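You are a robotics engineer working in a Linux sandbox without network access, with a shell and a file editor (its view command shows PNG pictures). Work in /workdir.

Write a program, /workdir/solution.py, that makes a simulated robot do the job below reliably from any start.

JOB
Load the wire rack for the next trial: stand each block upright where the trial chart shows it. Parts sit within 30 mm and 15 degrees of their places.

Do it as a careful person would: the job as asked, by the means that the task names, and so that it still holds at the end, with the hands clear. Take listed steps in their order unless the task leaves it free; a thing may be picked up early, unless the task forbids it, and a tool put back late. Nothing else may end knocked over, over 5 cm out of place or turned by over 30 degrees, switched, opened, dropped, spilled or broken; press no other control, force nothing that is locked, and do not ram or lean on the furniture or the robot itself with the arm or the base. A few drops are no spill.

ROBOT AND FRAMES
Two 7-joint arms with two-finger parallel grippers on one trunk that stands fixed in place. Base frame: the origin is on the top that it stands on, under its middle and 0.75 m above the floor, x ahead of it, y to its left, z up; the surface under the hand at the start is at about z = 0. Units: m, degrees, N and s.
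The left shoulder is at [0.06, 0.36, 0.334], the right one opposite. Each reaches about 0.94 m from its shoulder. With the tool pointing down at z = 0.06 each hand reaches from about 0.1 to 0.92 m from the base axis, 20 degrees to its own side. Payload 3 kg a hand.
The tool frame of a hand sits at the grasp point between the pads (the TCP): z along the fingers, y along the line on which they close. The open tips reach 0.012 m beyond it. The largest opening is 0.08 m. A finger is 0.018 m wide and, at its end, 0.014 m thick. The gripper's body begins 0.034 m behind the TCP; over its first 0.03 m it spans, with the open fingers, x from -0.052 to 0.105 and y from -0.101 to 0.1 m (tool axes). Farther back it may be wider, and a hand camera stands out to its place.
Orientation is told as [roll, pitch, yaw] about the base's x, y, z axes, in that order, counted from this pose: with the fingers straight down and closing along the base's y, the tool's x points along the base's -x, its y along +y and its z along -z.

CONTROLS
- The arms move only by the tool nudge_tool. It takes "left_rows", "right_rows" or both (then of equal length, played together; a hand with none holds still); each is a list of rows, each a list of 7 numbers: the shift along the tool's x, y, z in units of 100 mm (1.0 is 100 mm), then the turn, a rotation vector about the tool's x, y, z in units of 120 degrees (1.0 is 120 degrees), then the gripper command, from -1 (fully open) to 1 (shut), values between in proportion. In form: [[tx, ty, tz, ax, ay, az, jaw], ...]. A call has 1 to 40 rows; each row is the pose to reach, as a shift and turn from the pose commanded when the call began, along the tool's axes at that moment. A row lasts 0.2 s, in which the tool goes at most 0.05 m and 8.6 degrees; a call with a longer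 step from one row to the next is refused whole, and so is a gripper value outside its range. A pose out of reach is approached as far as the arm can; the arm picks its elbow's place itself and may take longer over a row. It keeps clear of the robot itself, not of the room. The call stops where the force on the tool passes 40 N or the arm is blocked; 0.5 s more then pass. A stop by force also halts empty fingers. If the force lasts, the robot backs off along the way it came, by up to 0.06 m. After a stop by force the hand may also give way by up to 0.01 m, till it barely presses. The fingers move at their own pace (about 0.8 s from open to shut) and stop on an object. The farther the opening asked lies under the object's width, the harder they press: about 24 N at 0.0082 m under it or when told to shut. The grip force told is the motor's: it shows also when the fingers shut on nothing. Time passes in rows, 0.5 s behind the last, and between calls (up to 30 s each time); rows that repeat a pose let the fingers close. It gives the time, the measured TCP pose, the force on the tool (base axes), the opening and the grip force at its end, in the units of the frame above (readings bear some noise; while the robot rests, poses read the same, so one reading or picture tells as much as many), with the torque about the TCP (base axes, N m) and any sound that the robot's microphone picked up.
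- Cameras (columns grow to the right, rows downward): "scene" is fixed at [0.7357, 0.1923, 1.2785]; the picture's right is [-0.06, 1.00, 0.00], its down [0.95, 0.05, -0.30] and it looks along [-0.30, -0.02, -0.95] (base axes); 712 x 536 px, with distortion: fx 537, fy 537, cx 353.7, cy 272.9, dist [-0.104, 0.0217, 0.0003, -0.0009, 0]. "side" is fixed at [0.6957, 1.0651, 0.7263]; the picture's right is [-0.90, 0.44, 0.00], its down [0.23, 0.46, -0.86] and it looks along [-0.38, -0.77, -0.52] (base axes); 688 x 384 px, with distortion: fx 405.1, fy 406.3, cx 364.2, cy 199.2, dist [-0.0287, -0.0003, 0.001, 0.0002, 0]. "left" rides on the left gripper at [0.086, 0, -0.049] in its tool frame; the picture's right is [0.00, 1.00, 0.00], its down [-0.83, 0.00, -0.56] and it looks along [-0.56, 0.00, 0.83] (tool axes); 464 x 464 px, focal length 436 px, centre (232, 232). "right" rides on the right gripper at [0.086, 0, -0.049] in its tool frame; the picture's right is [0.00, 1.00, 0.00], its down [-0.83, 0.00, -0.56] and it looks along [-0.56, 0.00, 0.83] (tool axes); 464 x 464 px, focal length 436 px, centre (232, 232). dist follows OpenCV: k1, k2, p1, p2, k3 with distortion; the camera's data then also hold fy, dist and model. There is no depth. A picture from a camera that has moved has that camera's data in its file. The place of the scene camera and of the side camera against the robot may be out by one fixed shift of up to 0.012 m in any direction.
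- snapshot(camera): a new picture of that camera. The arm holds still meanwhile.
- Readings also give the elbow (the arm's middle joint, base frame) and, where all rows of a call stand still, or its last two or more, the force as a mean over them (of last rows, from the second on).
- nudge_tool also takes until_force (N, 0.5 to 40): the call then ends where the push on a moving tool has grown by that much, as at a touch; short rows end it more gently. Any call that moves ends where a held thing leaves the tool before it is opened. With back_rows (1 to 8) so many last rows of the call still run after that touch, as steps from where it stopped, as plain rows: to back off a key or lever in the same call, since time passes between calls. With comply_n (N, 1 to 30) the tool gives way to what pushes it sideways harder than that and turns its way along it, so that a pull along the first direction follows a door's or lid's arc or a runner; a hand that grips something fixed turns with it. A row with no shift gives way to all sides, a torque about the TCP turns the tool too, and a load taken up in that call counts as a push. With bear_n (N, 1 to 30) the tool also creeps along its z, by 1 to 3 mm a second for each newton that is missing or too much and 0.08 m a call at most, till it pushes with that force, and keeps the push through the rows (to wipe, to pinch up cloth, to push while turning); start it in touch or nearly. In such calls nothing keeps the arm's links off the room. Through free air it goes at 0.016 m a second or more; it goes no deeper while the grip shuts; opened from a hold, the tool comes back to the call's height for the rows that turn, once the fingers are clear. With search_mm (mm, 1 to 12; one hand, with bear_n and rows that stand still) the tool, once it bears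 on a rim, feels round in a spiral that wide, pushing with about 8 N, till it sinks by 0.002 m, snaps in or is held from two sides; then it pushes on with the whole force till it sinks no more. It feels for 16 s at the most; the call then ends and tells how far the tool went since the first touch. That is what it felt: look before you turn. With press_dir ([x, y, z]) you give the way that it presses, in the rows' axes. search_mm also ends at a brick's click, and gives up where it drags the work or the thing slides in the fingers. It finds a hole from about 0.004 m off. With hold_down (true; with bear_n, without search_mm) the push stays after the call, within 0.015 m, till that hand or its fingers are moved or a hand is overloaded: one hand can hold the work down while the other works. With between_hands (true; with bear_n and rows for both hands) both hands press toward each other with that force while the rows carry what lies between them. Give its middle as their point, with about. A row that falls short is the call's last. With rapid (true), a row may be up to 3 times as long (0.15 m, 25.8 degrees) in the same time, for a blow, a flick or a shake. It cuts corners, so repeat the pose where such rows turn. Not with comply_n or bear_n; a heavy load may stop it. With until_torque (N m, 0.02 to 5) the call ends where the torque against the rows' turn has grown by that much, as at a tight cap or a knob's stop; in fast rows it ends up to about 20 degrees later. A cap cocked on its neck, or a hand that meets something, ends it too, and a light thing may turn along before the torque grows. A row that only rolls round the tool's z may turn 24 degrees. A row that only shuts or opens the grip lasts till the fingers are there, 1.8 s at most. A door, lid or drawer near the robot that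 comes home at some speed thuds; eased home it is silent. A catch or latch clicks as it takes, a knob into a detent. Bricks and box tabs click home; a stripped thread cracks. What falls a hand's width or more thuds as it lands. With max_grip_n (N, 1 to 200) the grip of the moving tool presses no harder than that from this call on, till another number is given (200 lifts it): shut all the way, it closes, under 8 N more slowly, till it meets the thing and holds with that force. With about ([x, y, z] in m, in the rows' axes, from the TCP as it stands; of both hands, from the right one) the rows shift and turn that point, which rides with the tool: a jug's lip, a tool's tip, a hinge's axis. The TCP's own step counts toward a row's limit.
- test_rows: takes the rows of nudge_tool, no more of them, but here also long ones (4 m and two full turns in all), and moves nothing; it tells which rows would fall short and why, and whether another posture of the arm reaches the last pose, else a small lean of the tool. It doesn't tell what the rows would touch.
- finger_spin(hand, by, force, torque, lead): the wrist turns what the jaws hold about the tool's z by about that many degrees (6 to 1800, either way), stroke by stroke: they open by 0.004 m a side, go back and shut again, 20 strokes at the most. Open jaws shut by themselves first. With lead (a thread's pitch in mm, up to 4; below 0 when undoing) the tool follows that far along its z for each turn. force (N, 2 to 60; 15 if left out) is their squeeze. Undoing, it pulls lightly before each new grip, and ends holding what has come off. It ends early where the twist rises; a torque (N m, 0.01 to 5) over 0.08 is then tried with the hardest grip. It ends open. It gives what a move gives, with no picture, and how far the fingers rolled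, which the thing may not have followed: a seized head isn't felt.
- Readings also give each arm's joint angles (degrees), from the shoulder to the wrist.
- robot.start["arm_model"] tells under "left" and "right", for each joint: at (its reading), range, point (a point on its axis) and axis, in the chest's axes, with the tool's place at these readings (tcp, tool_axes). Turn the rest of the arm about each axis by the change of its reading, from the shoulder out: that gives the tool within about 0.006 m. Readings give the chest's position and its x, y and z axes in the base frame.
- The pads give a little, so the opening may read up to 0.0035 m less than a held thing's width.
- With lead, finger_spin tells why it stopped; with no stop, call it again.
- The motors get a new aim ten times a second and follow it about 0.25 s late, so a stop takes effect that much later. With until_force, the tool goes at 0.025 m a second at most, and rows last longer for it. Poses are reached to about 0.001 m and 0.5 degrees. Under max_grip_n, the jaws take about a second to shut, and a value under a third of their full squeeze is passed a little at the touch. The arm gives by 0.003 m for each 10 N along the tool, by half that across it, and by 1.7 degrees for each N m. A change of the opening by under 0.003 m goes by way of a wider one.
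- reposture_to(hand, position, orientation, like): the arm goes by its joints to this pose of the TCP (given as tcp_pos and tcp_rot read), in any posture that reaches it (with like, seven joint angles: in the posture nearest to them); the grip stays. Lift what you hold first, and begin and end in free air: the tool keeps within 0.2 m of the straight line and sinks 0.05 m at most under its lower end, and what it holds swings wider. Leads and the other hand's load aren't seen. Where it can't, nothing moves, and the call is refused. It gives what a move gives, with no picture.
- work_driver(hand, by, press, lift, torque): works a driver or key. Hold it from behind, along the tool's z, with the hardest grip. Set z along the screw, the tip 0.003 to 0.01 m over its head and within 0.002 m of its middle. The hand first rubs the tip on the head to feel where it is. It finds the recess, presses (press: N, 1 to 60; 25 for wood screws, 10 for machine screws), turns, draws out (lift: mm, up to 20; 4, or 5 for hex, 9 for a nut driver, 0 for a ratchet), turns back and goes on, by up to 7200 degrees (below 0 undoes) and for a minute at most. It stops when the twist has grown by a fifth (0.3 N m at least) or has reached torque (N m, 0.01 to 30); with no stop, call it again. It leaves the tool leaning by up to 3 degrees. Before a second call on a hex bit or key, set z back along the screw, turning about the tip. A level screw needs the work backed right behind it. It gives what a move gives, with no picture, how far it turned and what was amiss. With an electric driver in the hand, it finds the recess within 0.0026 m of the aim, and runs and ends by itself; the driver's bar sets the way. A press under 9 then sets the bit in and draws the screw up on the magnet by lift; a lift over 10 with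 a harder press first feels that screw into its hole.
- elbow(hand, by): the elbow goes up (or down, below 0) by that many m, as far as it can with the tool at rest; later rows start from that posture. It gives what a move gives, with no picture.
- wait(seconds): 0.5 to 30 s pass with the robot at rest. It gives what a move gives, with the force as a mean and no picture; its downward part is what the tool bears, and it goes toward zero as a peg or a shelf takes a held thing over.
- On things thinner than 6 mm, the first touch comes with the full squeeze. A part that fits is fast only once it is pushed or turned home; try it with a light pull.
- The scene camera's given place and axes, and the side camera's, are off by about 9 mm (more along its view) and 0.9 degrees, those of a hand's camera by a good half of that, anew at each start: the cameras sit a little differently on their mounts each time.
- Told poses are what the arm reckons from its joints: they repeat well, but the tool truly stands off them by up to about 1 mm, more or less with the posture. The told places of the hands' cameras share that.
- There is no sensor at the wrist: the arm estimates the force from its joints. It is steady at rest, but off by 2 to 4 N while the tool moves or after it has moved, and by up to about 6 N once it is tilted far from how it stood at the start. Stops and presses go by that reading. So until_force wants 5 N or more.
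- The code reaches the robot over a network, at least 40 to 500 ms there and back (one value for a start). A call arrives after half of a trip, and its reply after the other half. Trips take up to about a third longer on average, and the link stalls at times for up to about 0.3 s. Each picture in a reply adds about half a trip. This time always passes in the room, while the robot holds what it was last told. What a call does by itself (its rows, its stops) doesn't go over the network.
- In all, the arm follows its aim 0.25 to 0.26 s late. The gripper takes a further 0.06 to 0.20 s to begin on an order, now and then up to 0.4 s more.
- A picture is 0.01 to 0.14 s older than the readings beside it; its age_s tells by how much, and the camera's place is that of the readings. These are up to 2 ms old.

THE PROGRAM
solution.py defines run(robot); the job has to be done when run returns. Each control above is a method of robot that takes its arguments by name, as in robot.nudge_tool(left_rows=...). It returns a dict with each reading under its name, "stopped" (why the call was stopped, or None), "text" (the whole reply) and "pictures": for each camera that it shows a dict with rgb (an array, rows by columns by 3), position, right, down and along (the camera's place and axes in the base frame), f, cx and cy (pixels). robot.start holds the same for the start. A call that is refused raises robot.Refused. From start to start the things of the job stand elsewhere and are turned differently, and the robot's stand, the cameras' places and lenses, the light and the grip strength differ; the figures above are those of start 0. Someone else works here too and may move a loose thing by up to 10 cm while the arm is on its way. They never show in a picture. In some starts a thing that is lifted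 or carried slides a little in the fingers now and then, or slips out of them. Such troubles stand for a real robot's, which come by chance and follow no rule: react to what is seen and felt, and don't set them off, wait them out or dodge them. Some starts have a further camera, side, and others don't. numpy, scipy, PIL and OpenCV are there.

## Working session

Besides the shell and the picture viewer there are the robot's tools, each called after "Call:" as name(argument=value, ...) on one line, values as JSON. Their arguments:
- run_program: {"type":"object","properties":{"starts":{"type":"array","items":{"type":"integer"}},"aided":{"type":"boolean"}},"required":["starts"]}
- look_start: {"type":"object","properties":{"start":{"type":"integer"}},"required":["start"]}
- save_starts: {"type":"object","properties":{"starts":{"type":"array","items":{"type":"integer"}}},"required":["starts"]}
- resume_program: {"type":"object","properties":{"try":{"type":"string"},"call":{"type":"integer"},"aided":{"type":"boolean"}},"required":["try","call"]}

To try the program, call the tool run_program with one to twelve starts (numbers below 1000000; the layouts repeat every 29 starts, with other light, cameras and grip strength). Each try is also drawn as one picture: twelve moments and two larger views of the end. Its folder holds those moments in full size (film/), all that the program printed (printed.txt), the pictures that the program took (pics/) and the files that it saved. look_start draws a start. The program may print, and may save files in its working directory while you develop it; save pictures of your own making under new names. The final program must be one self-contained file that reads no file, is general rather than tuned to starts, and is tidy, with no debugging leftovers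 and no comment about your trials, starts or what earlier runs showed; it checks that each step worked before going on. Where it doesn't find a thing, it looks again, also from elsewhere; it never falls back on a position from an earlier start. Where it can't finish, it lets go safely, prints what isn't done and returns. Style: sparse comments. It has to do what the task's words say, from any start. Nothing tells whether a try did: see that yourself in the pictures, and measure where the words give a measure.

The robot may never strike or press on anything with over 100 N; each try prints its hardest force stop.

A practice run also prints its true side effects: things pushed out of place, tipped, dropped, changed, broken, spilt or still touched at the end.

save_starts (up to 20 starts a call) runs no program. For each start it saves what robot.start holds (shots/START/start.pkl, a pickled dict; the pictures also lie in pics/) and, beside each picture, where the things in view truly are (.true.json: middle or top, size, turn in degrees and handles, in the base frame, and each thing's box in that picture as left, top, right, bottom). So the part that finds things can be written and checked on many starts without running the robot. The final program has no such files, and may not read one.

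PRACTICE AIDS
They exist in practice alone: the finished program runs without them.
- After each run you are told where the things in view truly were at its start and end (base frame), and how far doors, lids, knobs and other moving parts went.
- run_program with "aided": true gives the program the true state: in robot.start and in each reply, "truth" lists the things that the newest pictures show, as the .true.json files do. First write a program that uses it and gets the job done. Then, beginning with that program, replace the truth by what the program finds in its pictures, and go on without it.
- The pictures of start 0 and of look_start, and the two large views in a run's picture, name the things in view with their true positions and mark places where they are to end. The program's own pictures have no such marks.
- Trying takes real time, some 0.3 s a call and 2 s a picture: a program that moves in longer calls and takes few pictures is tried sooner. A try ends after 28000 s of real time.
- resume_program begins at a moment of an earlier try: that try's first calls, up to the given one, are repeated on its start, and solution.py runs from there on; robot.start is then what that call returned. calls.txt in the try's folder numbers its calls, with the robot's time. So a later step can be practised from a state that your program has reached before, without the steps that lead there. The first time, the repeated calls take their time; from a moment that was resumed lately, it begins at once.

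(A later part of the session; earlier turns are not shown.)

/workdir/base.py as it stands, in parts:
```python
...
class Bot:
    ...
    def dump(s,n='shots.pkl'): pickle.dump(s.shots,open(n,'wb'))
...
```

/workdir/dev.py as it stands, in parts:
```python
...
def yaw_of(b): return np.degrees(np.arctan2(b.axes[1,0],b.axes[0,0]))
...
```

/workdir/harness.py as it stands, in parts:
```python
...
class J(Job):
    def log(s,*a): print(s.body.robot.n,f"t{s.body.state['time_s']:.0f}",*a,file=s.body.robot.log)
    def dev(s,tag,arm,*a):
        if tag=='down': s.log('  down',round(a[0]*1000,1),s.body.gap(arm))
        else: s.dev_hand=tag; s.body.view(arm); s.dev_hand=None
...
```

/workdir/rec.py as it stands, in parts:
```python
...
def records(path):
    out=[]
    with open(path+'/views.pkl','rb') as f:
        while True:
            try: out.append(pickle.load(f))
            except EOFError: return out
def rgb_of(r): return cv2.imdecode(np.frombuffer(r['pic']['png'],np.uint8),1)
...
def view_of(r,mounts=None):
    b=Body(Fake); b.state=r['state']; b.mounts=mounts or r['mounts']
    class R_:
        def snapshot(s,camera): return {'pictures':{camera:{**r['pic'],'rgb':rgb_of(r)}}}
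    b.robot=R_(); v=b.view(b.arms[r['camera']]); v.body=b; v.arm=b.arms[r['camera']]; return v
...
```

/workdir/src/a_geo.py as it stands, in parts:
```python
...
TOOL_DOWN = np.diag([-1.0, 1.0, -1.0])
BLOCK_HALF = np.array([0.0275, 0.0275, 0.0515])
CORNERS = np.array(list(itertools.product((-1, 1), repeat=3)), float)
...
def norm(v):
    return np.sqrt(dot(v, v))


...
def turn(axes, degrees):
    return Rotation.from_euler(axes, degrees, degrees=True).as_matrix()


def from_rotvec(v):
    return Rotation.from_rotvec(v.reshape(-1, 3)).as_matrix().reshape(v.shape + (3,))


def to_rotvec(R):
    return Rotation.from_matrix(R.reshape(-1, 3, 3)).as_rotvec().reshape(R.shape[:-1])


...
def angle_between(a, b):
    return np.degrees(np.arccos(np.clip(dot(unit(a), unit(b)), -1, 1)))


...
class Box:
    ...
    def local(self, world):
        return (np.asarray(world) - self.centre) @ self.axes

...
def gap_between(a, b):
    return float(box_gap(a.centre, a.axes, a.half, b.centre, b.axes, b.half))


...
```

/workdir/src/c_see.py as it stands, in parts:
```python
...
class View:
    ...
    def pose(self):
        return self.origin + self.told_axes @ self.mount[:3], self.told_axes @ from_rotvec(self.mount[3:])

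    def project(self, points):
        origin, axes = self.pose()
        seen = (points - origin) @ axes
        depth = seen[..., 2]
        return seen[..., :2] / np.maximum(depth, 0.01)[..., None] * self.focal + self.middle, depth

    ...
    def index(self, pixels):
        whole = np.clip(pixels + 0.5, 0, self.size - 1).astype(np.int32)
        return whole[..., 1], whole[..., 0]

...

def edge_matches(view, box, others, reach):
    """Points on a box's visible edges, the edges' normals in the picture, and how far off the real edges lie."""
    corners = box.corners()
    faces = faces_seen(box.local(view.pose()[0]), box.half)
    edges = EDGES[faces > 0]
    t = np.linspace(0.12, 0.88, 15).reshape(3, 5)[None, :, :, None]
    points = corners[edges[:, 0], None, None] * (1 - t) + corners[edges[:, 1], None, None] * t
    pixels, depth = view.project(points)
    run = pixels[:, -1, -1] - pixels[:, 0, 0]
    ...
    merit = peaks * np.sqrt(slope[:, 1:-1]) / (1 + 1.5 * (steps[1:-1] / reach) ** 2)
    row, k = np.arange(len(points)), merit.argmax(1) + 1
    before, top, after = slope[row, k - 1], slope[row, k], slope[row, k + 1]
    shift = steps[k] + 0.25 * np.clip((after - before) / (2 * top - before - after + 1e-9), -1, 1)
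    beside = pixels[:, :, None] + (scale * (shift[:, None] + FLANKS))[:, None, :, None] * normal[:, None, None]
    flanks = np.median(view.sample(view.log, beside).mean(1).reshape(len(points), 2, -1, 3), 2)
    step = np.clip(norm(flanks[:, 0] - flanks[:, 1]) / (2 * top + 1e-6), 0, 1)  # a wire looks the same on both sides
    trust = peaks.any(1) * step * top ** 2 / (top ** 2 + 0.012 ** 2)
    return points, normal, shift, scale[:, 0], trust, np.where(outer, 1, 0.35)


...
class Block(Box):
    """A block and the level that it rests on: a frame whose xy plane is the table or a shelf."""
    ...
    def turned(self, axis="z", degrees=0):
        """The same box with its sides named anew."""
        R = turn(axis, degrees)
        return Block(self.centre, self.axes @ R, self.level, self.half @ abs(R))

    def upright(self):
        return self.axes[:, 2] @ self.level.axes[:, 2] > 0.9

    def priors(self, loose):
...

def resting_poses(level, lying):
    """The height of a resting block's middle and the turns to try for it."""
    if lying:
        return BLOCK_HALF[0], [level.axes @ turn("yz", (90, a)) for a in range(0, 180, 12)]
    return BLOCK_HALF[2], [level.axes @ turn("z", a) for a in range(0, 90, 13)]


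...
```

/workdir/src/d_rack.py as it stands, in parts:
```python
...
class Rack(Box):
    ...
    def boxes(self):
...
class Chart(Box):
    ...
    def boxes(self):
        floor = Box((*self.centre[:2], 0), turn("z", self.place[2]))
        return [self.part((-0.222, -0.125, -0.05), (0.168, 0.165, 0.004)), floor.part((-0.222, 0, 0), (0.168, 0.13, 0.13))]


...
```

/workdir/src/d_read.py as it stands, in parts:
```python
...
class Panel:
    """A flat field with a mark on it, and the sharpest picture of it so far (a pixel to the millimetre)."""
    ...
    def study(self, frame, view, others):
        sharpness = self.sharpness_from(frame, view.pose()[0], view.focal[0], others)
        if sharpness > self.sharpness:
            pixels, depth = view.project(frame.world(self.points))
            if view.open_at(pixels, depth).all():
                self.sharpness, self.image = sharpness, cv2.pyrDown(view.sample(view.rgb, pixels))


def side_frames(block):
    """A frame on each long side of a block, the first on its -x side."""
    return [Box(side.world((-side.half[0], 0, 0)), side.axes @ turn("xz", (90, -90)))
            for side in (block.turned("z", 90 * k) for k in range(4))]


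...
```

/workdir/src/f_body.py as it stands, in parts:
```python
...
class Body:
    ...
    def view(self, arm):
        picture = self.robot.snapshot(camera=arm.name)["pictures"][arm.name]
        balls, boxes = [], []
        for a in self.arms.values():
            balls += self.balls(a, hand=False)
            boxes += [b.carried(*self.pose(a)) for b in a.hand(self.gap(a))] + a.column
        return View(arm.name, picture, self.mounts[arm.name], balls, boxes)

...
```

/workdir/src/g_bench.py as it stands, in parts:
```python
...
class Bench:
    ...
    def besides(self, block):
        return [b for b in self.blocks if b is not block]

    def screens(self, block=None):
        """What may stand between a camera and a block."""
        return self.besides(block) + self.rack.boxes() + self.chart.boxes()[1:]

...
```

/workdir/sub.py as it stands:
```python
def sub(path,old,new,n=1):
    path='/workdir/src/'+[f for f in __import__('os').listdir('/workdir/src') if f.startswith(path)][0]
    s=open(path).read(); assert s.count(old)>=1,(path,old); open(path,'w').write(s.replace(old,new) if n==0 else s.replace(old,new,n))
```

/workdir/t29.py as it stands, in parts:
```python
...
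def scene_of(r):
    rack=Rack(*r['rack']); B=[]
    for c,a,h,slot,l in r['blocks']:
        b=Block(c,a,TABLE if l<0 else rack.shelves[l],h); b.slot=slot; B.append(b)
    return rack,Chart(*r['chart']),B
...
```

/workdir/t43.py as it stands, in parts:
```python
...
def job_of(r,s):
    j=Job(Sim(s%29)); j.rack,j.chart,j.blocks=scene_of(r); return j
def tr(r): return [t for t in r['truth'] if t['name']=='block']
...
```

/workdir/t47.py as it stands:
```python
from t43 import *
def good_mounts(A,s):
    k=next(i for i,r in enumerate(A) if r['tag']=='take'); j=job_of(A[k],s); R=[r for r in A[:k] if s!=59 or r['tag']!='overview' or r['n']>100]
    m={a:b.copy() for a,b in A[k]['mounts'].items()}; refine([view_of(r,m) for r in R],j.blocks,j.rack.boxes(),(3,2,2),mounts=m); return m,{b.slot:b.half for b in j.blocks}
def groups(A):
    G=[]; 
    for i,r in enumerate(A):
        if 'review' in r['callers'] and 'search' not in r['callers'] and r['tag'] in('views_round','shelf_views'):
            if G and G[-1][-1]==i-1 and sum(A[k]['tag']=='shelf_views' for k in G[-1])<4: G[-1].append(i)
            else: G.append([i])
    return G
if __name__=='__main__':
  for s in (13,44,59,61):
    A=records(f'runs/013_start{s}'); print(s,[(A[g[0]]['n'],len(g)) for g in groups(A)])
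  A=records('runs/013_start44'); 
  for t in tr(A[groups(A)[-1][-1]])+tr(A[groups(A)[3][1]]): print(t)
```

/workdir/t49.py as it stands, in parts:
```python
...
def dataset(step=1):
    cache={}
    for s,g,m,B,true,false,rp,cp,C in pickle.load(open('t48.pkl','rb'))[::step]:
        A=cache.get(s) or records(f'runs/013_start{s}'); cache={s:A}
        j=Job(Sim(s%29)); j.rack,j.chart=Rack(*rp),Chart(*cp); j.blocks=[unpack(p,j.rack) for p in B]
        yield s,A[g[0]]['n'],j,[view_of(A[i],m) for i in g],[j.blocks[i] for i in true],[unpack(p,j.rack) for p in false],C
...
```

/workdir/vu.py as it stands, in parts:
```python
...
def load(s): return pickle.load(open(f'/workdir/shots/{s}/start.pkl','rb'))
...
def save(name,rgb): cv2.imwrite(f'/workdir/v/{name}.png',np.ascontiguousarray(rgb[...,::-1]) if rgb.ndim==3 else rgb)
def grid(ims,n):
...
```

View /workdir/v/a.png

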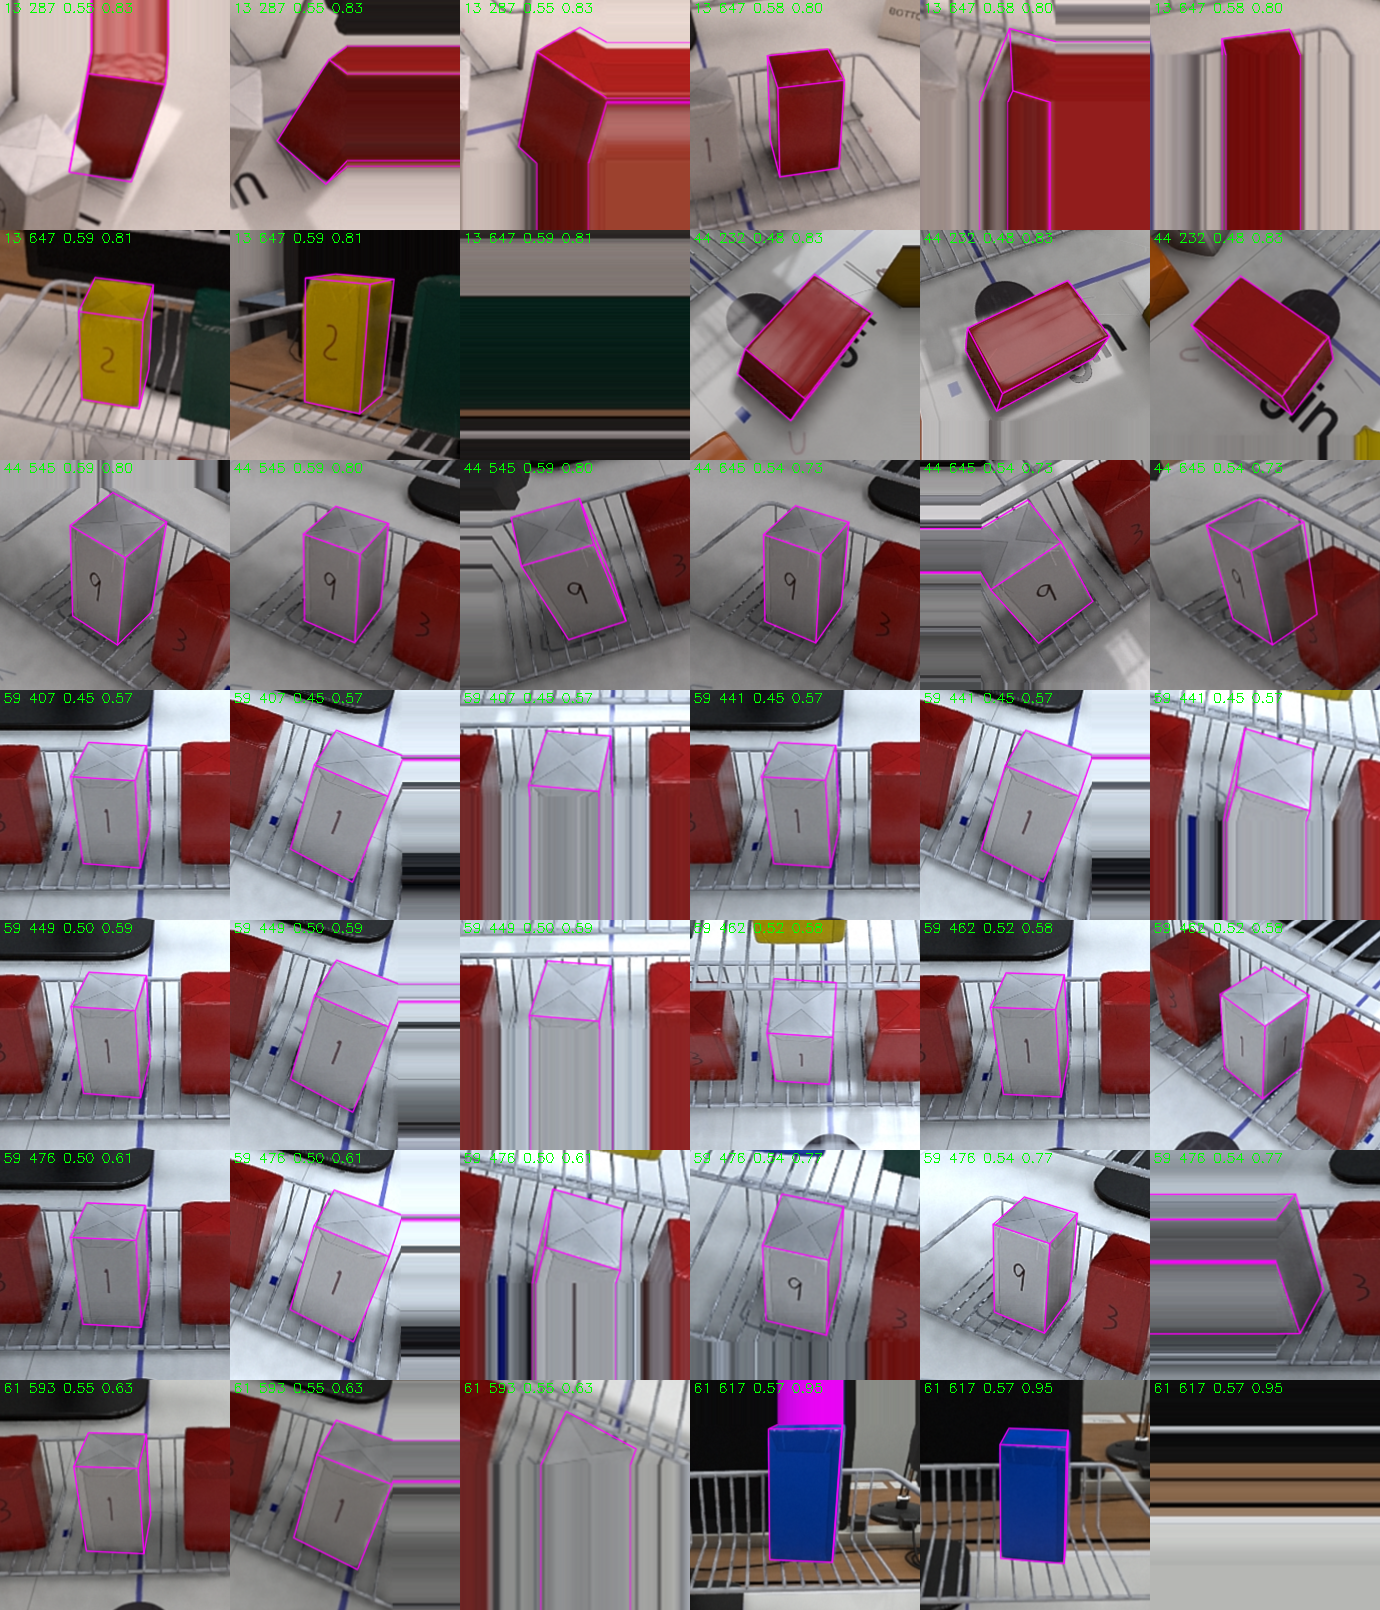

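```bash
cd /workdir && python - <<'E'
from sub import sub
sub('c_see','np.maximum(view.focal[0] / depth * EDGE_UNIT, 1)','np.maximum(view.focal[0] / depth / 1000, 1)')
sub('c_see','EDGE_UNIT = 0.0009\n','')
sub('c_see','def refine(views, boxes, others=(), reaches=(6, 4, 3, 2, 2), mounts=None, loose=False):\n    """Fits resting boxes (and, if given, the cameras\' mounts) to the pictures\' edges.',
 'def refine(views, boxes, others=(), reaches=(8, 6, 5, 4, 3, 3, 2, 2), mounts=None, anchor=None):\n    """Fits boxes (and, if given, the cameras\' mounts) to the pictures\' edges. They rest, or keep near an anchor.')
sub('c_see','J, miss = box.priors(loose)','J, miss = box.tie_to(anchor) if anchor else box.tie_to_level()')
sub('c_see','    def priors(self, loose):\n','''    def tie_to(self, anchor):
        miss = np.r_[anchor.centre - self.centre, to_rotvec(anchor.axes @ self.axes.T), anchor.half - self.half]
        slack = np.repeat(ANCHOR_SLACK, 3)
        return np.diag(1 / slack), miss / slack

    def tie_to_level(self):
''')
sub('c_see','np.array([0.02, 0.3, 0.3, 2e-4, 2e-4, 2e-4] if loose else [3e-4, 0.003, 0.003, 0.001, 0.001, 0.0015])','np.array(LEVEL_SLACK)')
sub('c_see','MOUNT_PLAY =','ANCHOR_SLACK = (0.001, 0.015, 0.0003)\nLEVEL_SLACK = (3e-4, 0.003, 0.003, 0.001, 0.001, 0.0015)\nMOUNT_PLAY =')
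E
cat > t51.py <<'E'
from t49 import *
out={}
for s,n,j,V,true,false,C in dataset(2):
    for key,(reaches,slack,half) in enumerate((((6,4,3,2,2),(3e-4,.003,.003,.001,.001,.0015),(.0275,.0275,.0515)),((8,6,5,4,3,3,2,2),(3e-4,.003,.003,.001,.001,.0015),(.0275,.0275,.0515)),((8,6,5,4,3,3,2,2),(1e-3,.01,.01,.001,.001,.0015),(.027,.027,.051)),((10,8,6,5,4,3,2,2),(1e-3,.02,.02,.0007,.0007,.001),(.027,.027,.051)))):
        dev.LEVEL_SLACK=slack; dev.BLOCK_HALF=np.array(half); rs=np.random.default_rng(1)
        for b in true+false:
            ok=b in true; t=b.turned(); others=j.besides(b)
            if ok: t=Block(b.centre+b.level.axes[:,:2]@rs.uniform(-0.0035,0.0035,2),from_rotvec(np.radians(rs.uniform(-6,6))*b.level.axes[:,2])@b.axes,b.level,half)
            f,sh=refine(V,[t],others,reaches)
            if ok or all(gap_between(t,o)>-0.005 for o in j.blocks) and norm(C-t.centre).min()>0.015:
                out.setdefault(key,[]).append((ok,f[0],sh[0],min(gap_between(t,o) for o in j.rack.boxes()),norm(t.centre-b.centre)))
for k,o in out.items():
    o=np.array(o,float); r=o[:,1]*o[:,2]/(o[:,2]+0.15); T=(o[:,0]>0)&(o[:,2]>0.9); F=(o[:,0]==0); G=F&(o[:,3]>-0.008)
    print(k,T.sum(),F.sum(),G.sum(),'true',np.percentile(r[T],[0,2,5,10,25,50]).round(2),'false',np.percentile(r[F],[50,90,98,100]).round(2),np.percentile(r[G],[50,90,98,100]).round(2),'err',np.percentile(o[T,4]*1000,[50,90,100]).round(1),o[T,3].min().round(4))
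E
time OMP_NUM_THREADS=1 python t51.py
```

```text
0 127 182 150 true [0.46 0.55 0.59 0.64 0.72 0.78] false [0.35 0.47 0.58 0.74] [0.33 0.46 0.57 0.63] err [ 1.9  5.3 17.1] -0.0099
1 127 183 148 true [0.46 0.59 0.63 0.66 0.74 0.8 ] false [0.36 0.5  0.63 0.68] [0.36 0.48 0.58 0.63] err [ 1.8  5.2 18.2] -0.0097
2 128 184 149 true [0.48 0.55 0.61 0.66 0.74 0.81] false [0.36 0.5  0.58 0.65] [0.35 0.49 0.57 0.65] err [ 1.7  4.4 14.9] -0.0089
3 126 189 149 true [0.46 0.55 0.63 0.66 0.75 0.79] false [0.36 0.49 0.62 0.72] [0.35 0.48 0.59 0.7 ] err [ 1.7  3.7 11.8] -0.0084
real	0m36.696s
user	0m36.419s
sys	0m0.272s
```

```bash
cd /workdir && cat > t52.py <<'E'
from t47 import *
A=records('runs/013_start44'); last=None; ims=[]
for r in A:
    for t in tr(r):
        if t['size']==[0.059,0.051,0.104] and (t['centre'],t['yaw'],t['tilt'])!=last and t['centre'][2]<0.06:
            last=(t['centre'],t['yaw'],t['tilt']); print(r['n'],r['tag'],last)
print(Counter(round(t['tilt'],-1) for s in (44,61) for r in records(f'runs/013_start{s}') for t in tr(r)))
for r in A:
    if r['n'] in (491,493,495,497,727,729,731,671,673,675) or r['tag']=='inspect' and r['n']>100: ims.append(cv2.putText(cv2.resize(rgb_of(r),(330,330),interpolation=cv2.INTER_AREA)[::-1,::-1].copy(),str(r['n']),(3,15),0,0.5,(0,255,0),1))
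save('a',grid(ims[:20],5))
E
OMP_NUM_THREADS=1 python t52.py
```

```text
5 overview ([0.337, 0.191, 0.052], -175.0, 0)
199 views_round ([0.343, 0.127, 0.026], -175.0, 90)
498 take ([0.344, 0.127, 0.026], -176.0, 90)
508 deliver ([0.225, 0.147, 0.052], -165.0, 180)
678 take ([0.225, 0.149, 0.052], -165.0, 180)
684 views_round ([0.293, 0.072, 0.03], 177.0, 90)
732 take ([0.295, 0.075, 0.03], -166.0, 90)
742 deliver ([0.194, 0.117, 0.052], -43.0, 0)
Counter({0: 4792, 90: 610, 180: 66, 30: 9, 60: 8, 40: 6, 50: 4, 10: 4, 20: 3, 70: 3, 80: 1, 100: 1, 150: 1})
```

View /workdir/v/a.png

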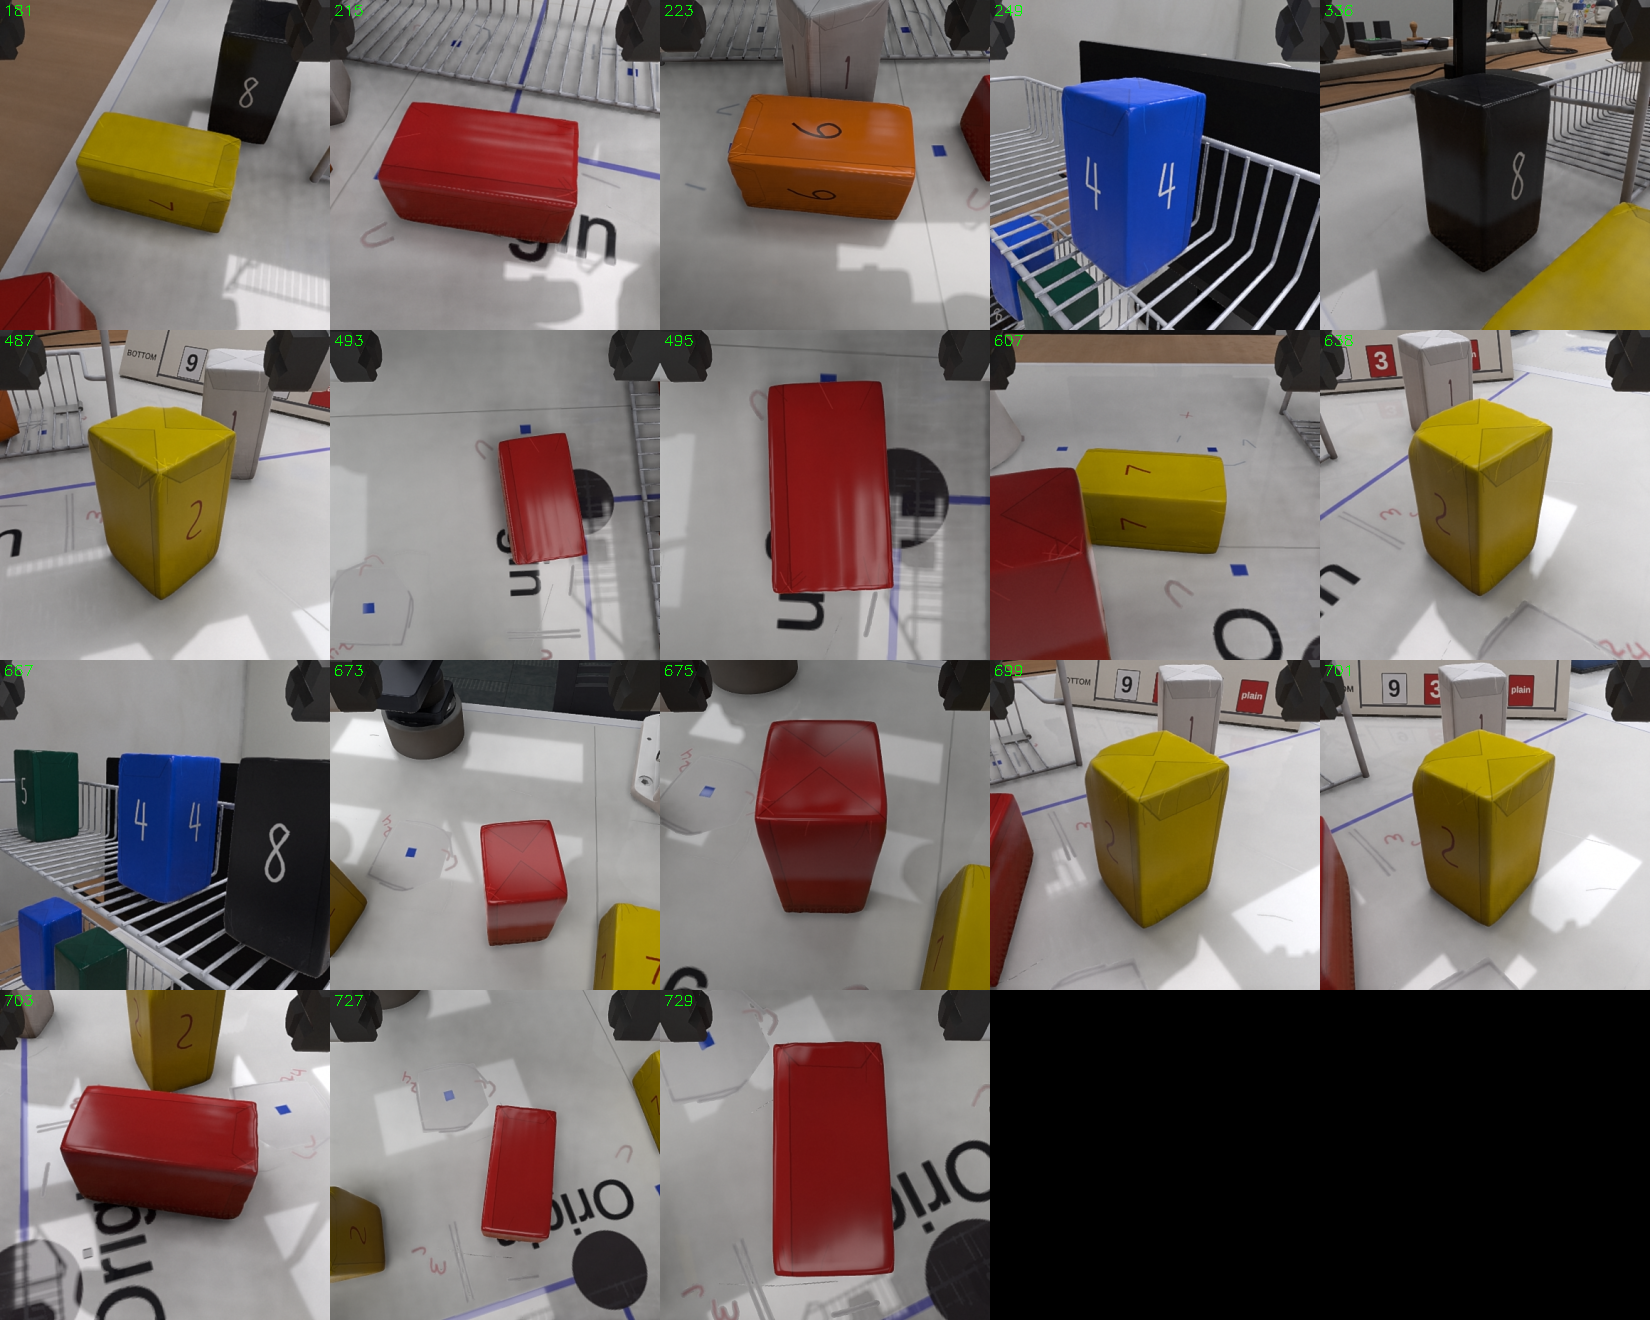

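```bash
cd /workdir && cat > t53.py <<'E'
from t47 import *
D=[]
for run in sorted(glob.glob('runs/009*'))+sorted(glob.glob('runs/013*')):
    if not os.path.exists(run+'/views.pkl'): continue
    s=int(run.split('start')[1]); A=records(run); k=next((i for i,r in enumerate(A) if r['tag']=='take'),len(A)-1)
    rack,chart,B=scene_of(A[k]); m={a:b.copy() for a,b in A[k]['mounts'].items()}; R=[r for r in A[:k+1] if r['tag'] in('inspect','overview') and(s!=59 or r['tag']!='overview' or r['n']>100)]; V=[view_of(r,m) for r in R]
    refine(V,B,rack.boxes(),(3,2,2),mounts=m)
    T=[t for r in A[:k+1] for t in tr(r)]; C=np.array([t['centre'] for t in T])
    for b in B:
        size=T[norm(C-b.centre).argmin()]['size']; name={(0.058,0.057,0.107):5,(0.058,0.059,0.108):7,(0.059,0.051,0.104):11}.get(tuple(size))
        if name is None: continue
        sides=[Panel(0.024,0.05) for _ in range(4)]
        for v in V:
            for p,f in zip(sides,side_frames(b)): p.study(f,v,[o for o in B if o is not b]+rack.boxes())
        D.append((s,name,[(p.sharpness,p.image) for p in sides]))
pickle.dump(D,open('t53.pkl','wb'))
ims=[]
for name in (5,7,11):
  row=[]
  for s,n,S in D:
    if n==name:
        for sh,im in sorted(S,key=lambda x:-x[0])[:2]:
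            if sh>0.8:
                g=np.log(im.mean(-1)+15); g=g-cv2.GaussianBlur(g,(0,0),3); row.append(cv2.resize(np.dstack([np.clip(128+g*2500,0,255).astype(np.uint8)]*3),(90,190),interpolation=cv2.INTER_CUBIC))
  ims+=(row+[row[0]*0]*36)[:36]
save('a',grid(ims,18))
E
OMP_NUM_THREADS=1 python t53.py
```

```text
(no output)
```

View /workdir/v/a.png

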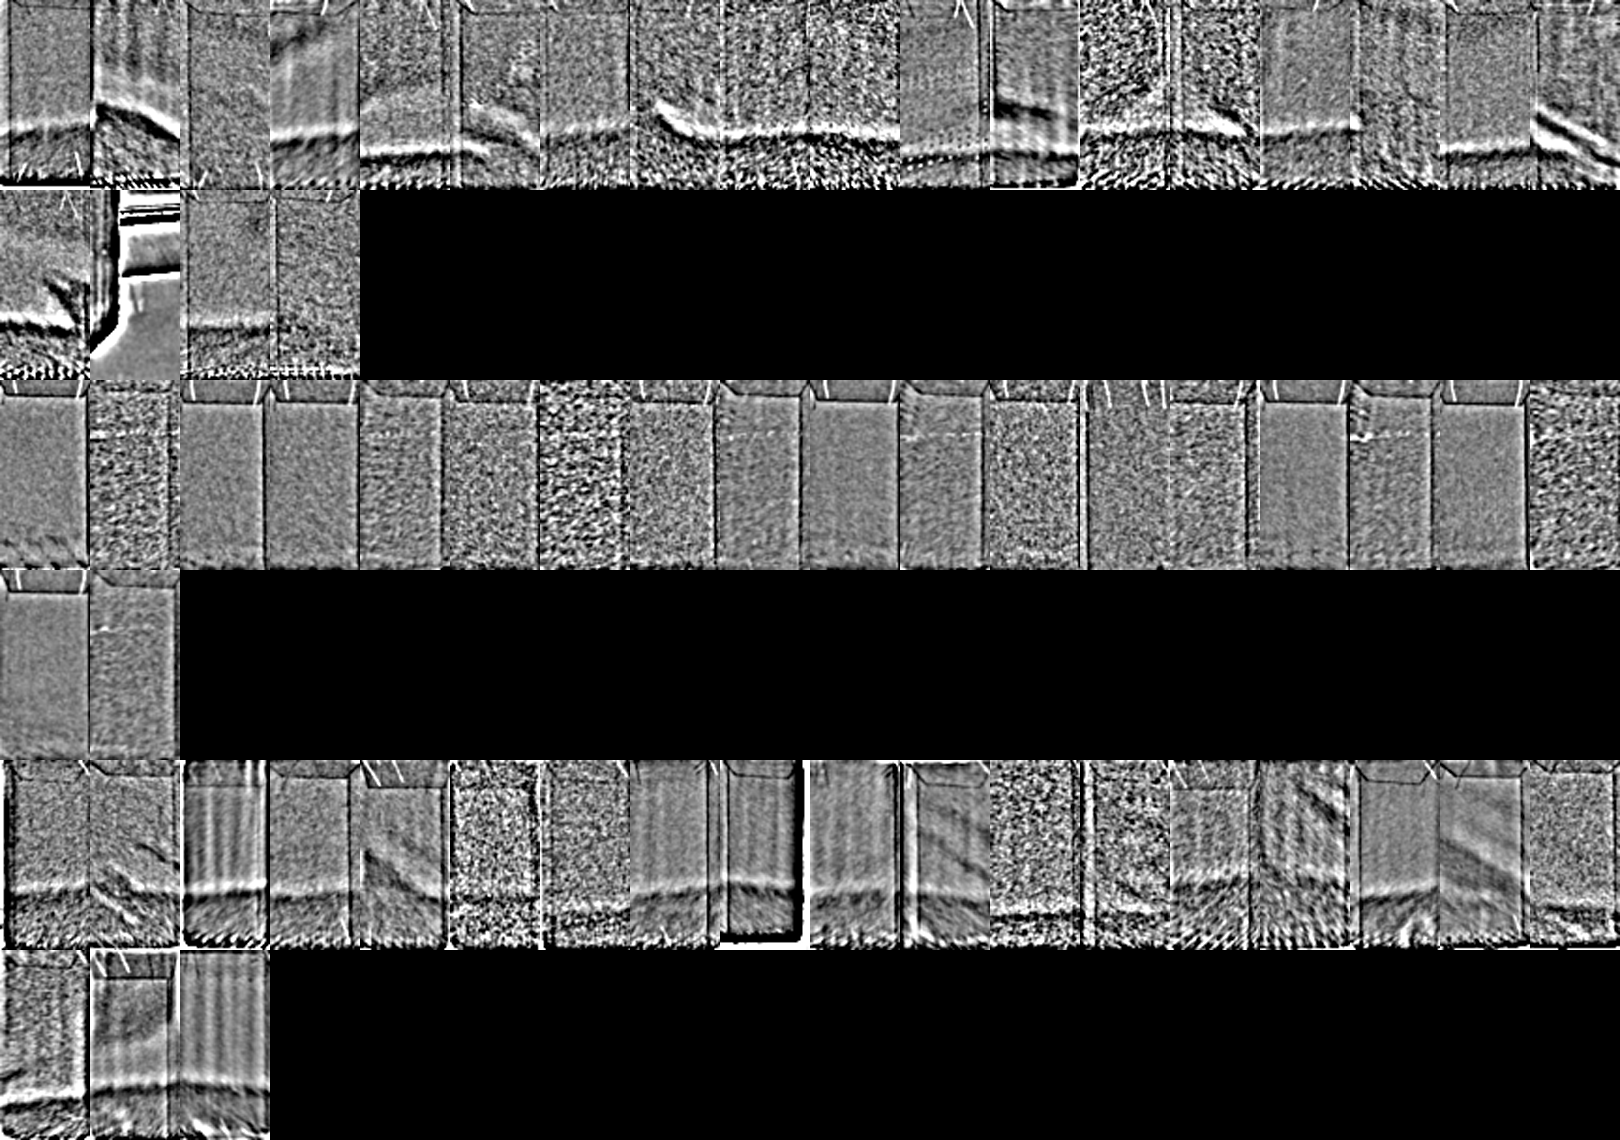

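```bash
cd /workdir && cat > t54.py <<'E'
from t47 import *
D=pickle.load(open('t53.pkl','rb'))
def flap(im,w=15):
    c=im.shape[1]//2; p=np.log(im[:,c-w:c+w].mean((1,2))+15)
    line=np.minimum(p[:-4],p[4:])-p[2:-2]
    return line[1:14].max()-line[-14:-1].max()
for name in (5,7,11):
    print(name,np.array([sum(flap(im)*sh for sh,im in S if sh>0.8) for s,n,S in D if n==name]).round(3)*1000)
E
OMP_NUM_THREADS=1 python t54.py
```

```text
5 [-110.   41.   33.    9.  -33.   31.   34.   12.   55.  248.   26.]
7 [45. 35. 39. 33. 77. 26. 29. 10. 33. 61. 39.]
11 [ 12.  12.   5.  40. -62.  21.  19.  10.  37.   8.  30.]
```

```bash
cd /workdir && python - <<'E'
from sub import sub
sub('c_see','reaches=(8, 6, 5, 4, 3, 3, 2, 2)','reaches=(10, 8, 6, 5, 4, 3, 2, 2)')
sub('c_see','LEVEL_SLACK = (3e-4, 0.003, 0.003, 0.001, 0.001, 0.0015)','LEVEL_SLACK = (0.0008, 0.01, 0.01, 0.001, 0.001, 0.0012)')
sub('a_geo','BLOCK_HALF = np.array([0.0275, 0.0275, 0.0515])','BLOCK_HALF = np.array([0.027, 0.027, 0.051])')
s=open('src/c_see.py').read()
a=s.index('    def tie_to_level(self):'); b=s.index('def resting_poses')
s=s[:a]+'''    def tie_to_level(self):
        """The lowest corner touches the level, a face too unless the block leans, and the size is the usual one."""
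        up = self.level.axes[:, 2]
        rise = up @ self.axes
        k = abs(rise).argmax()
        J, miss = np.zeros((6, 9)), np.zeros(6)
        J[0, :3], J[0, 6:], miss[0] = up, -abs(rise), abs(rise) @ self.half - self.level.local(self.centre)[2]
        if abs(rise[k]) > 0.98:
            J[1:3, 3:6] = self.level.axes[:, :2].T
            miss[1:3] = J[1:3, 3:6] @ np.cross(self.axes[:, k] * np.sign(rise[k]), up)
        J[3:, 6:], miss[3:] = np.eye(3), BLOCK_HALF - self.half
        return J / LEVEL_SLACK[:, None], miss / LEVEL_SLACK


'''+s[b:]
s=s.replace('LEVEL_SLACK = (0.0008, 0.01, 0.01, 0.001, 0.001, 0.0012)','LEVEL_SLACK = np.array([0.0008, 0.01, 0.01, 0.001, 0.001, 0.0012])')
s=s.replace('ANCHOR_SLACK = (0.001, 0.015, 0.0003)','ANCHOR_SLACK = np.repeat([0.001, 0.015, 0.0003], 3)').replace('''        slack = np.repeat(ANCHOR_SLACK, 3)
        return np.diag(1 / slack), miss / slack''','''        return np.diag(1 / ANCHOR_SLACK), miss / ANCHOR_SLACK''')
open('src/c_see.py','w').write(s)
E
cat > t55.py <<'E'
from t49 import *
def singles():
  for s in (13,44,59,61):
    A=records(f'runs/013_start{s}'); m,halves=good_mounts(A,s); slot=None
    for r in A:
        if r['tag'] not in('take','deliver') or r['hand'] or not tr(r): continue
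        v=view_of(r,m); j=job_of(r,s); p,_=v.body.pose(v.arm)
        b=min(j.blocks,key=lambda b:norm(b.centre-p)+0.002*angle_between(b.centre-v.origin,v.told_axes[:,2]))
        T=tr(r); t=T[norm(np.array([t['centre'] for t in T])-b.centre).argmin()]
        if norm(t['centre']-b.centre)>0.035: continue
        b.centre=t['centre']-0.001*UP
        if b.upright():
            d=(t['yaw']-yaw_of(b)+45)%90-45; b.axes=from_rotvec(np.radians(d)*b.level.axes[:,2])@b.axes
        yield s,r['n'],j,[v],[b],r['tag']
def shifted(b,d,rs):
    return Block(b.centre+b.level.axes@turn('z',rs.uniform(0,360))@(d,0,0),from_rotvec(np.radians(rs.normal(0,1.5))*b.level.axes[:,2])@b.axes,b.level,b.half)
if __name__=='__main__':
  rs=np.random.default_rng(1)
  for name,D in (('single',singles()),('multi',dataset(2))):
    out={}
    for s,n,j,V,true,*_ in D:
      for b in true:
        for d in (0.002,0.005,0.01,0.015,0.025,0.05,0.08):
            a=shifted(b,d,rs); t=a.turned(); f,sh=refine(V,[t],j.screens(b),(6,4,3,2,2),anchor=a)
            if sh[0]>0.4: out.setdefault(d,[]).append((f[0],norm(t.centre-b.centre),b.slot in(8,10)))
    for d,o in out.items():
        o=np.array(o); W=o[:,2]>0; q=[0,2,10,50,90,98,100]
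        print(name,d,len(o),'col',np.percentile(o[~W,0],q).round(2),'white',np.percentile(o[W,0],q).round(2),'err',np.percentile(o[:,1]*1000,[50,90]).round(1),'bad>.5',((o[:,0]>0.5)&(o[:,1]>0.008)).mean().round(2))
E
time OMP_NUM_THREADS=1 python t55.py
```

```text
single 0.002 204 col [0.44 0.54 0.6  0.78 0.91 0.95 0.97] white [0.46 0.48 0.52 0.71 0.82 0.9  0.96] err [1.5 2.1] bad>.5 0.0
single 0.005 204 col [0.27 0.39 0.48 0.65 0.8  0.84 0.88] white [0.34 0.39 0.45 0.59 0.71 0.75 0.77] err [4.3 5. ] bad>.5 0.0
single 0.01 204 col [0.23 0.33 0.42 0.54 0.7  0.75 0.88] white [0.24 0.26 0.29 0.45 0.61 0.66 0.81] err [ 9.8 10.1] bad>.5 0.63
single 0.015 204 col [0.27 0.3  0.37 0.51 0.63 0.75 0.77] white [0.14 0.16 0.26 0.37 0.53 0.64 0.76] err [14.9 15.2] bad>.5 0.48
single 0.025 201 col [0.25 0.26 0.31 0.44 0.61 0.7  0.78] white [0.13 0.15 0.23 0.38 0.58 0.63 0.63] err [25.  25.2] bad>.5 0.27
single 0.05 183 col [0.11 0.2  0.26 0.39 0.57 0.65 0.69] white [0.16 0.17 0.18 0.27 0.46 0.55 0.57] err [50.  50.3] bad>.5 0.23
single 0.08 153 col [0.1  0.14 0.2  0.35 0.54 0.64 0.79] white [0.07 0.09 0.15 0.27 0.42 0.48 0.51] err [80.  80.3] bad>.5 0.15
multi 0.002 140 col [0.47 0.52 0.62 0.82 0.93 0.96 0.98] white [0.51 0.52 0.6  0.81 0.86 0.88 0.88] err [1.7 2.3] bad>.5 0.0
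multi 0.005 140 col [0.26 0.38 0.48 0.68 0.88 0.94 0.96] white [0.33 0.35 0.43 0.65 0.78 0.83 0.86] err [4.3 5. ] bad>.5 0.0
multi 0.01 140 col [0.25 0.29 0.35 0.51 0.65 0.72 0.79] white [0.28 0.29 0.32 0.43 0.56 0.69 0.72] err [ 9.7 10.1] bad>.5 0.46
multi 0.015 140 col [0.14 0.17 0.29 0.43 0.54 0.71 0.79] white [0.23 0.24 0.27 0.39 0.48 0.52 0.53] err [14.9 15.2] bad>.5 0.21
multi 0.025 140 col [0.15 0.18 0.25 0.38 0.55 0.66 0.88] white [0.1  0.13 0.17 0.28 0.45 0.51 0.52] err [25.  25.2] bad>.5 0.14
multi 0.05 136 col [0.14 0.16 0.23 0.34 0.47 0.65 0.81] white [0.13 0.15 0.19 0.31 0.48 0.55 0.58] err [50.  50.5] bad>.5 0.07
multi 0.08 135 col [0.05 0.08 0.15 0.32 0.47 0.55 0.61] white [0.1  0.12 0.17 0.28 0.36 0.38 0.4 ] err [80.  80.3] bad>.5 0.06
real	0m53.623s
user	0m52.584s
sys	0m0.956s
```

```bash
cd /workdir && cat > t56.py <<'E'
from t55 import *
src=open('src/c_see.py').read(); a=src.index('def edge_matches'); b=src.index('def refine')
code=src[a:b].replace('def edge_matches','def em').replace("return points, normal, shift, scale[:, 0], trust, np.where(outer, 1, 0.35)","inward=dot(view.project(box.centre)[0]-pixels[:,2],normal)>0\n    return np.column_stack([shift,trust,outer,top,step,np.where(inward[:,None],flanks[:,1],flanks[:,0]),np.where(inward[:,None],flanks[:,0],flanks[:,1])])")
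exec(code)
rs=np.random.default_rng(1); out=[]
for name,D in (('single',singles()),('multi',dataset(2))):
    for s,n,j,V,true,*_ in D:
      for b in true:
        for d in (0.002,0.002,0.01,0.015,0.025,0.05,0.08):
            a=shifted(b,d,rs); t=a.turned()
            if min(gap_between(t,o) for o in j.besides(b))<0: continue
            f,sh=refine(V,[t],j.screens(b),(6,4,3,2),anchor=a)
            if sh[0]>0.4: out.append((name,s,d,b.slot,np.vstack([m for m in (em(v,t,j.screens(b),2) for v in V if v.project(t.centre)[1]>0.05) if m is not None])))
pickle.dump(out,open('t56.pkl','wb'))
E
OMP_NUM_THREADS=1 python t56.py; cat > t57.py <<'E'
from rec import *
D=pickle.load(open('t56.pkl','rb'))
def tn(log):
    rgb=np.exp(log)-25; m=rgb.mean(-1,keepdims=True); return np.concatenate([(rgb-m)/(m+15),0.25*np.log(np.maximum(rgb.max(-1,keepdims=True),0)+15)],-1)
COL={}
for s in (13,44,59,61):
    for slot in range(12):
        COL[s,slot]=np.median(np.vstack([tn(m[m[:,2]>0,5:8]) for n,ss,d,sl,m in D if (ss,sl,d)==(s,slot,0.002)]),0)
def score(m,col,kind,c0):
    shift,trust,outer=m[:,0],m[:,1],m[:,2]>0; w=np.where(outer,1,0.35); f=trust/(1+(shift/1.4)**4); c=norm(m[:,5:8]-m[:,8:11])
    if kind==1: f=f*np.where(outer,c*c/(c*c+c0*c0),1)
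    if kind>=2:
        di,do=norm(tn(m[:,5:8])-col),norm(tn(m[:,8:11])-col)
        f=f/(1+(di/c0)**4)
        if kind==3: f=f*np.where(outer,np.clip(c/(0.02+0.4*norm(col[:3])),0,1),1)
    return (w*f).sum()/w.sum()
for kind,c0 in ((0,0),(1,0.04),(1,0.1),(2,0.5),(2,0.8),(3,0.5),(3,0.8)):
  for name in ('single','multi'):
    o=np.array([(d,sl in(8,10),score(m,COL[s,sl],kind,c0)) for n,s,d,sl,m in D if n==name]); txt=''
    for W in (0,1):
        T=o[(o[:,0]<0.003)&(o[:,1]==W),2]; F=o[(o[:,0]>0.02)&(o[:,1]==W),2]; M=o[(o[:,0]==0.015)&(o[:,1]==W),2]; th=np.percentile(T,2)
        txt+=f" | T {np.percentile(T,[0,2,10,50]).round(2)} F {np.percentile(F,[50,90,98]).round(2)} miss {(F>th).mean():.2f} {(M>th).mean():.2f}"
    print(kind,c0,name[0],txt)
E
python t57.py
```

```text
0 0 s  | T [0.42 0.51 0.61 0.79] F [0.4  0.57 0.66] miss 0.21 0.49 | T [0.38 0.47 0.56 0.71] F [0.29 0.51 0.6 ] miss 0.15 0.21
0 0 m  | T [0.47 0.5  0.62 0.82] F [0.35 0.5  0.63] miss 0.10 0.24 | T [0.51 0.51 0.62 0.81] F [0.28 0.39 0.49] miss 0.02 0.05
1 0.04 s  | T [0.42 0.51 0.61 0.79] F [0.34 0.53 0.63] miss 0.13 0.35 | T [0.37 0.45 0.52 0.68] F [0.24 0.46 0.56] miss 0.13 0.21
1 0.04 m  | T [0.47 0.5  0.62 0.82] F [0.31 0.47 0.63] miss 0.07 0.17 | T [0.46 0.47 0.58 0.78] F [0.24 0.34 0.47] miss 0.04 0.05
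1 0.1 s  | T [0.42 0.5  0.6  0.79] F [0.28 0.48 0.59] miss 0.06 0.25 | T [0.36 0.39 0.47 0.63] F [0.19 0.39 0.52] miss 0.12 0.14
1 0.1 m  | T [0.46 0.5  0.62 0.81] F [0.27 0.44 0.61] miss 0.05 0.16 | T [0.37 0.4  0.49 0.73] F [0.19 0.28 0.4 ] miss 0.04 0.10
2 0.5 s  | T [0.33 0.43 0.54 0.73] F [0.23 0.42 0.54] miss 0.09 0.35 | T [0.38 0.47 0.56 0.7 ] F [0.28 0.5  0.6 ] miss 0.14 0.21
2 0.5 m  | T [0.42 0.45 0.59 0.76] F [0.21 0.4  0.56] miss 0.07 0.20 | T [0.51 0.51 0.62 0.81] F [0.28 0.38 0.49] miss 0.02 0.05
2 0.8 s  | T [0.42 0.48 0.59 0.78] F [0.3  0.47 0.6 ] miss 0.09 0.38 | T [0.38 0.47 0.56 0.7 ] F [0.29 0.5  0.6 ] miss 0.14 0.21
2 0.8 m  | T [0.46 0.49 0.61 0.81] F [0.27 0.43 0.58] miss 0.07 0.17 | T [0.51 0.51 0.62 0.81] F [0.28 0.38 0.49] miss 0.02 0.05
3 0.5 s  | T [0.33 0.42 0.54 0.73] F [0.15 0.39 0.5 ] miss 0.07 0.28 | T [0.38 0.47 0.55 0.7 ] F [0.27 0.5  0.6 ] miss 0.12 0.19
3 0.5 m  | T [0.42 0.45 0.59 0.76] F [0.16 0.37 0.55] miss 0.06 0.19 | T [0.5  0.5  0.62 0.81] F [0.27 0.37 0.49] miss 0.02 0.05
3 0.8 s  | T [0.42 0.48 0.59 0.78] F [0.2  0.42 0.54] miss 0.06 0.25 | T [0.38 0.47 0.55 0.7 ] F [0.28 0.5  0.6 ] miss 0.12 0.21
3 0.8 m  | T [0.46 0.49 0.61 0.81] F [0.19 0.4  0.57] miss 0.06 0.15 | T [0.5  0.5  0.62 0.81] F [0.27 0.37 0.49] miss 0.02 0.05
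```

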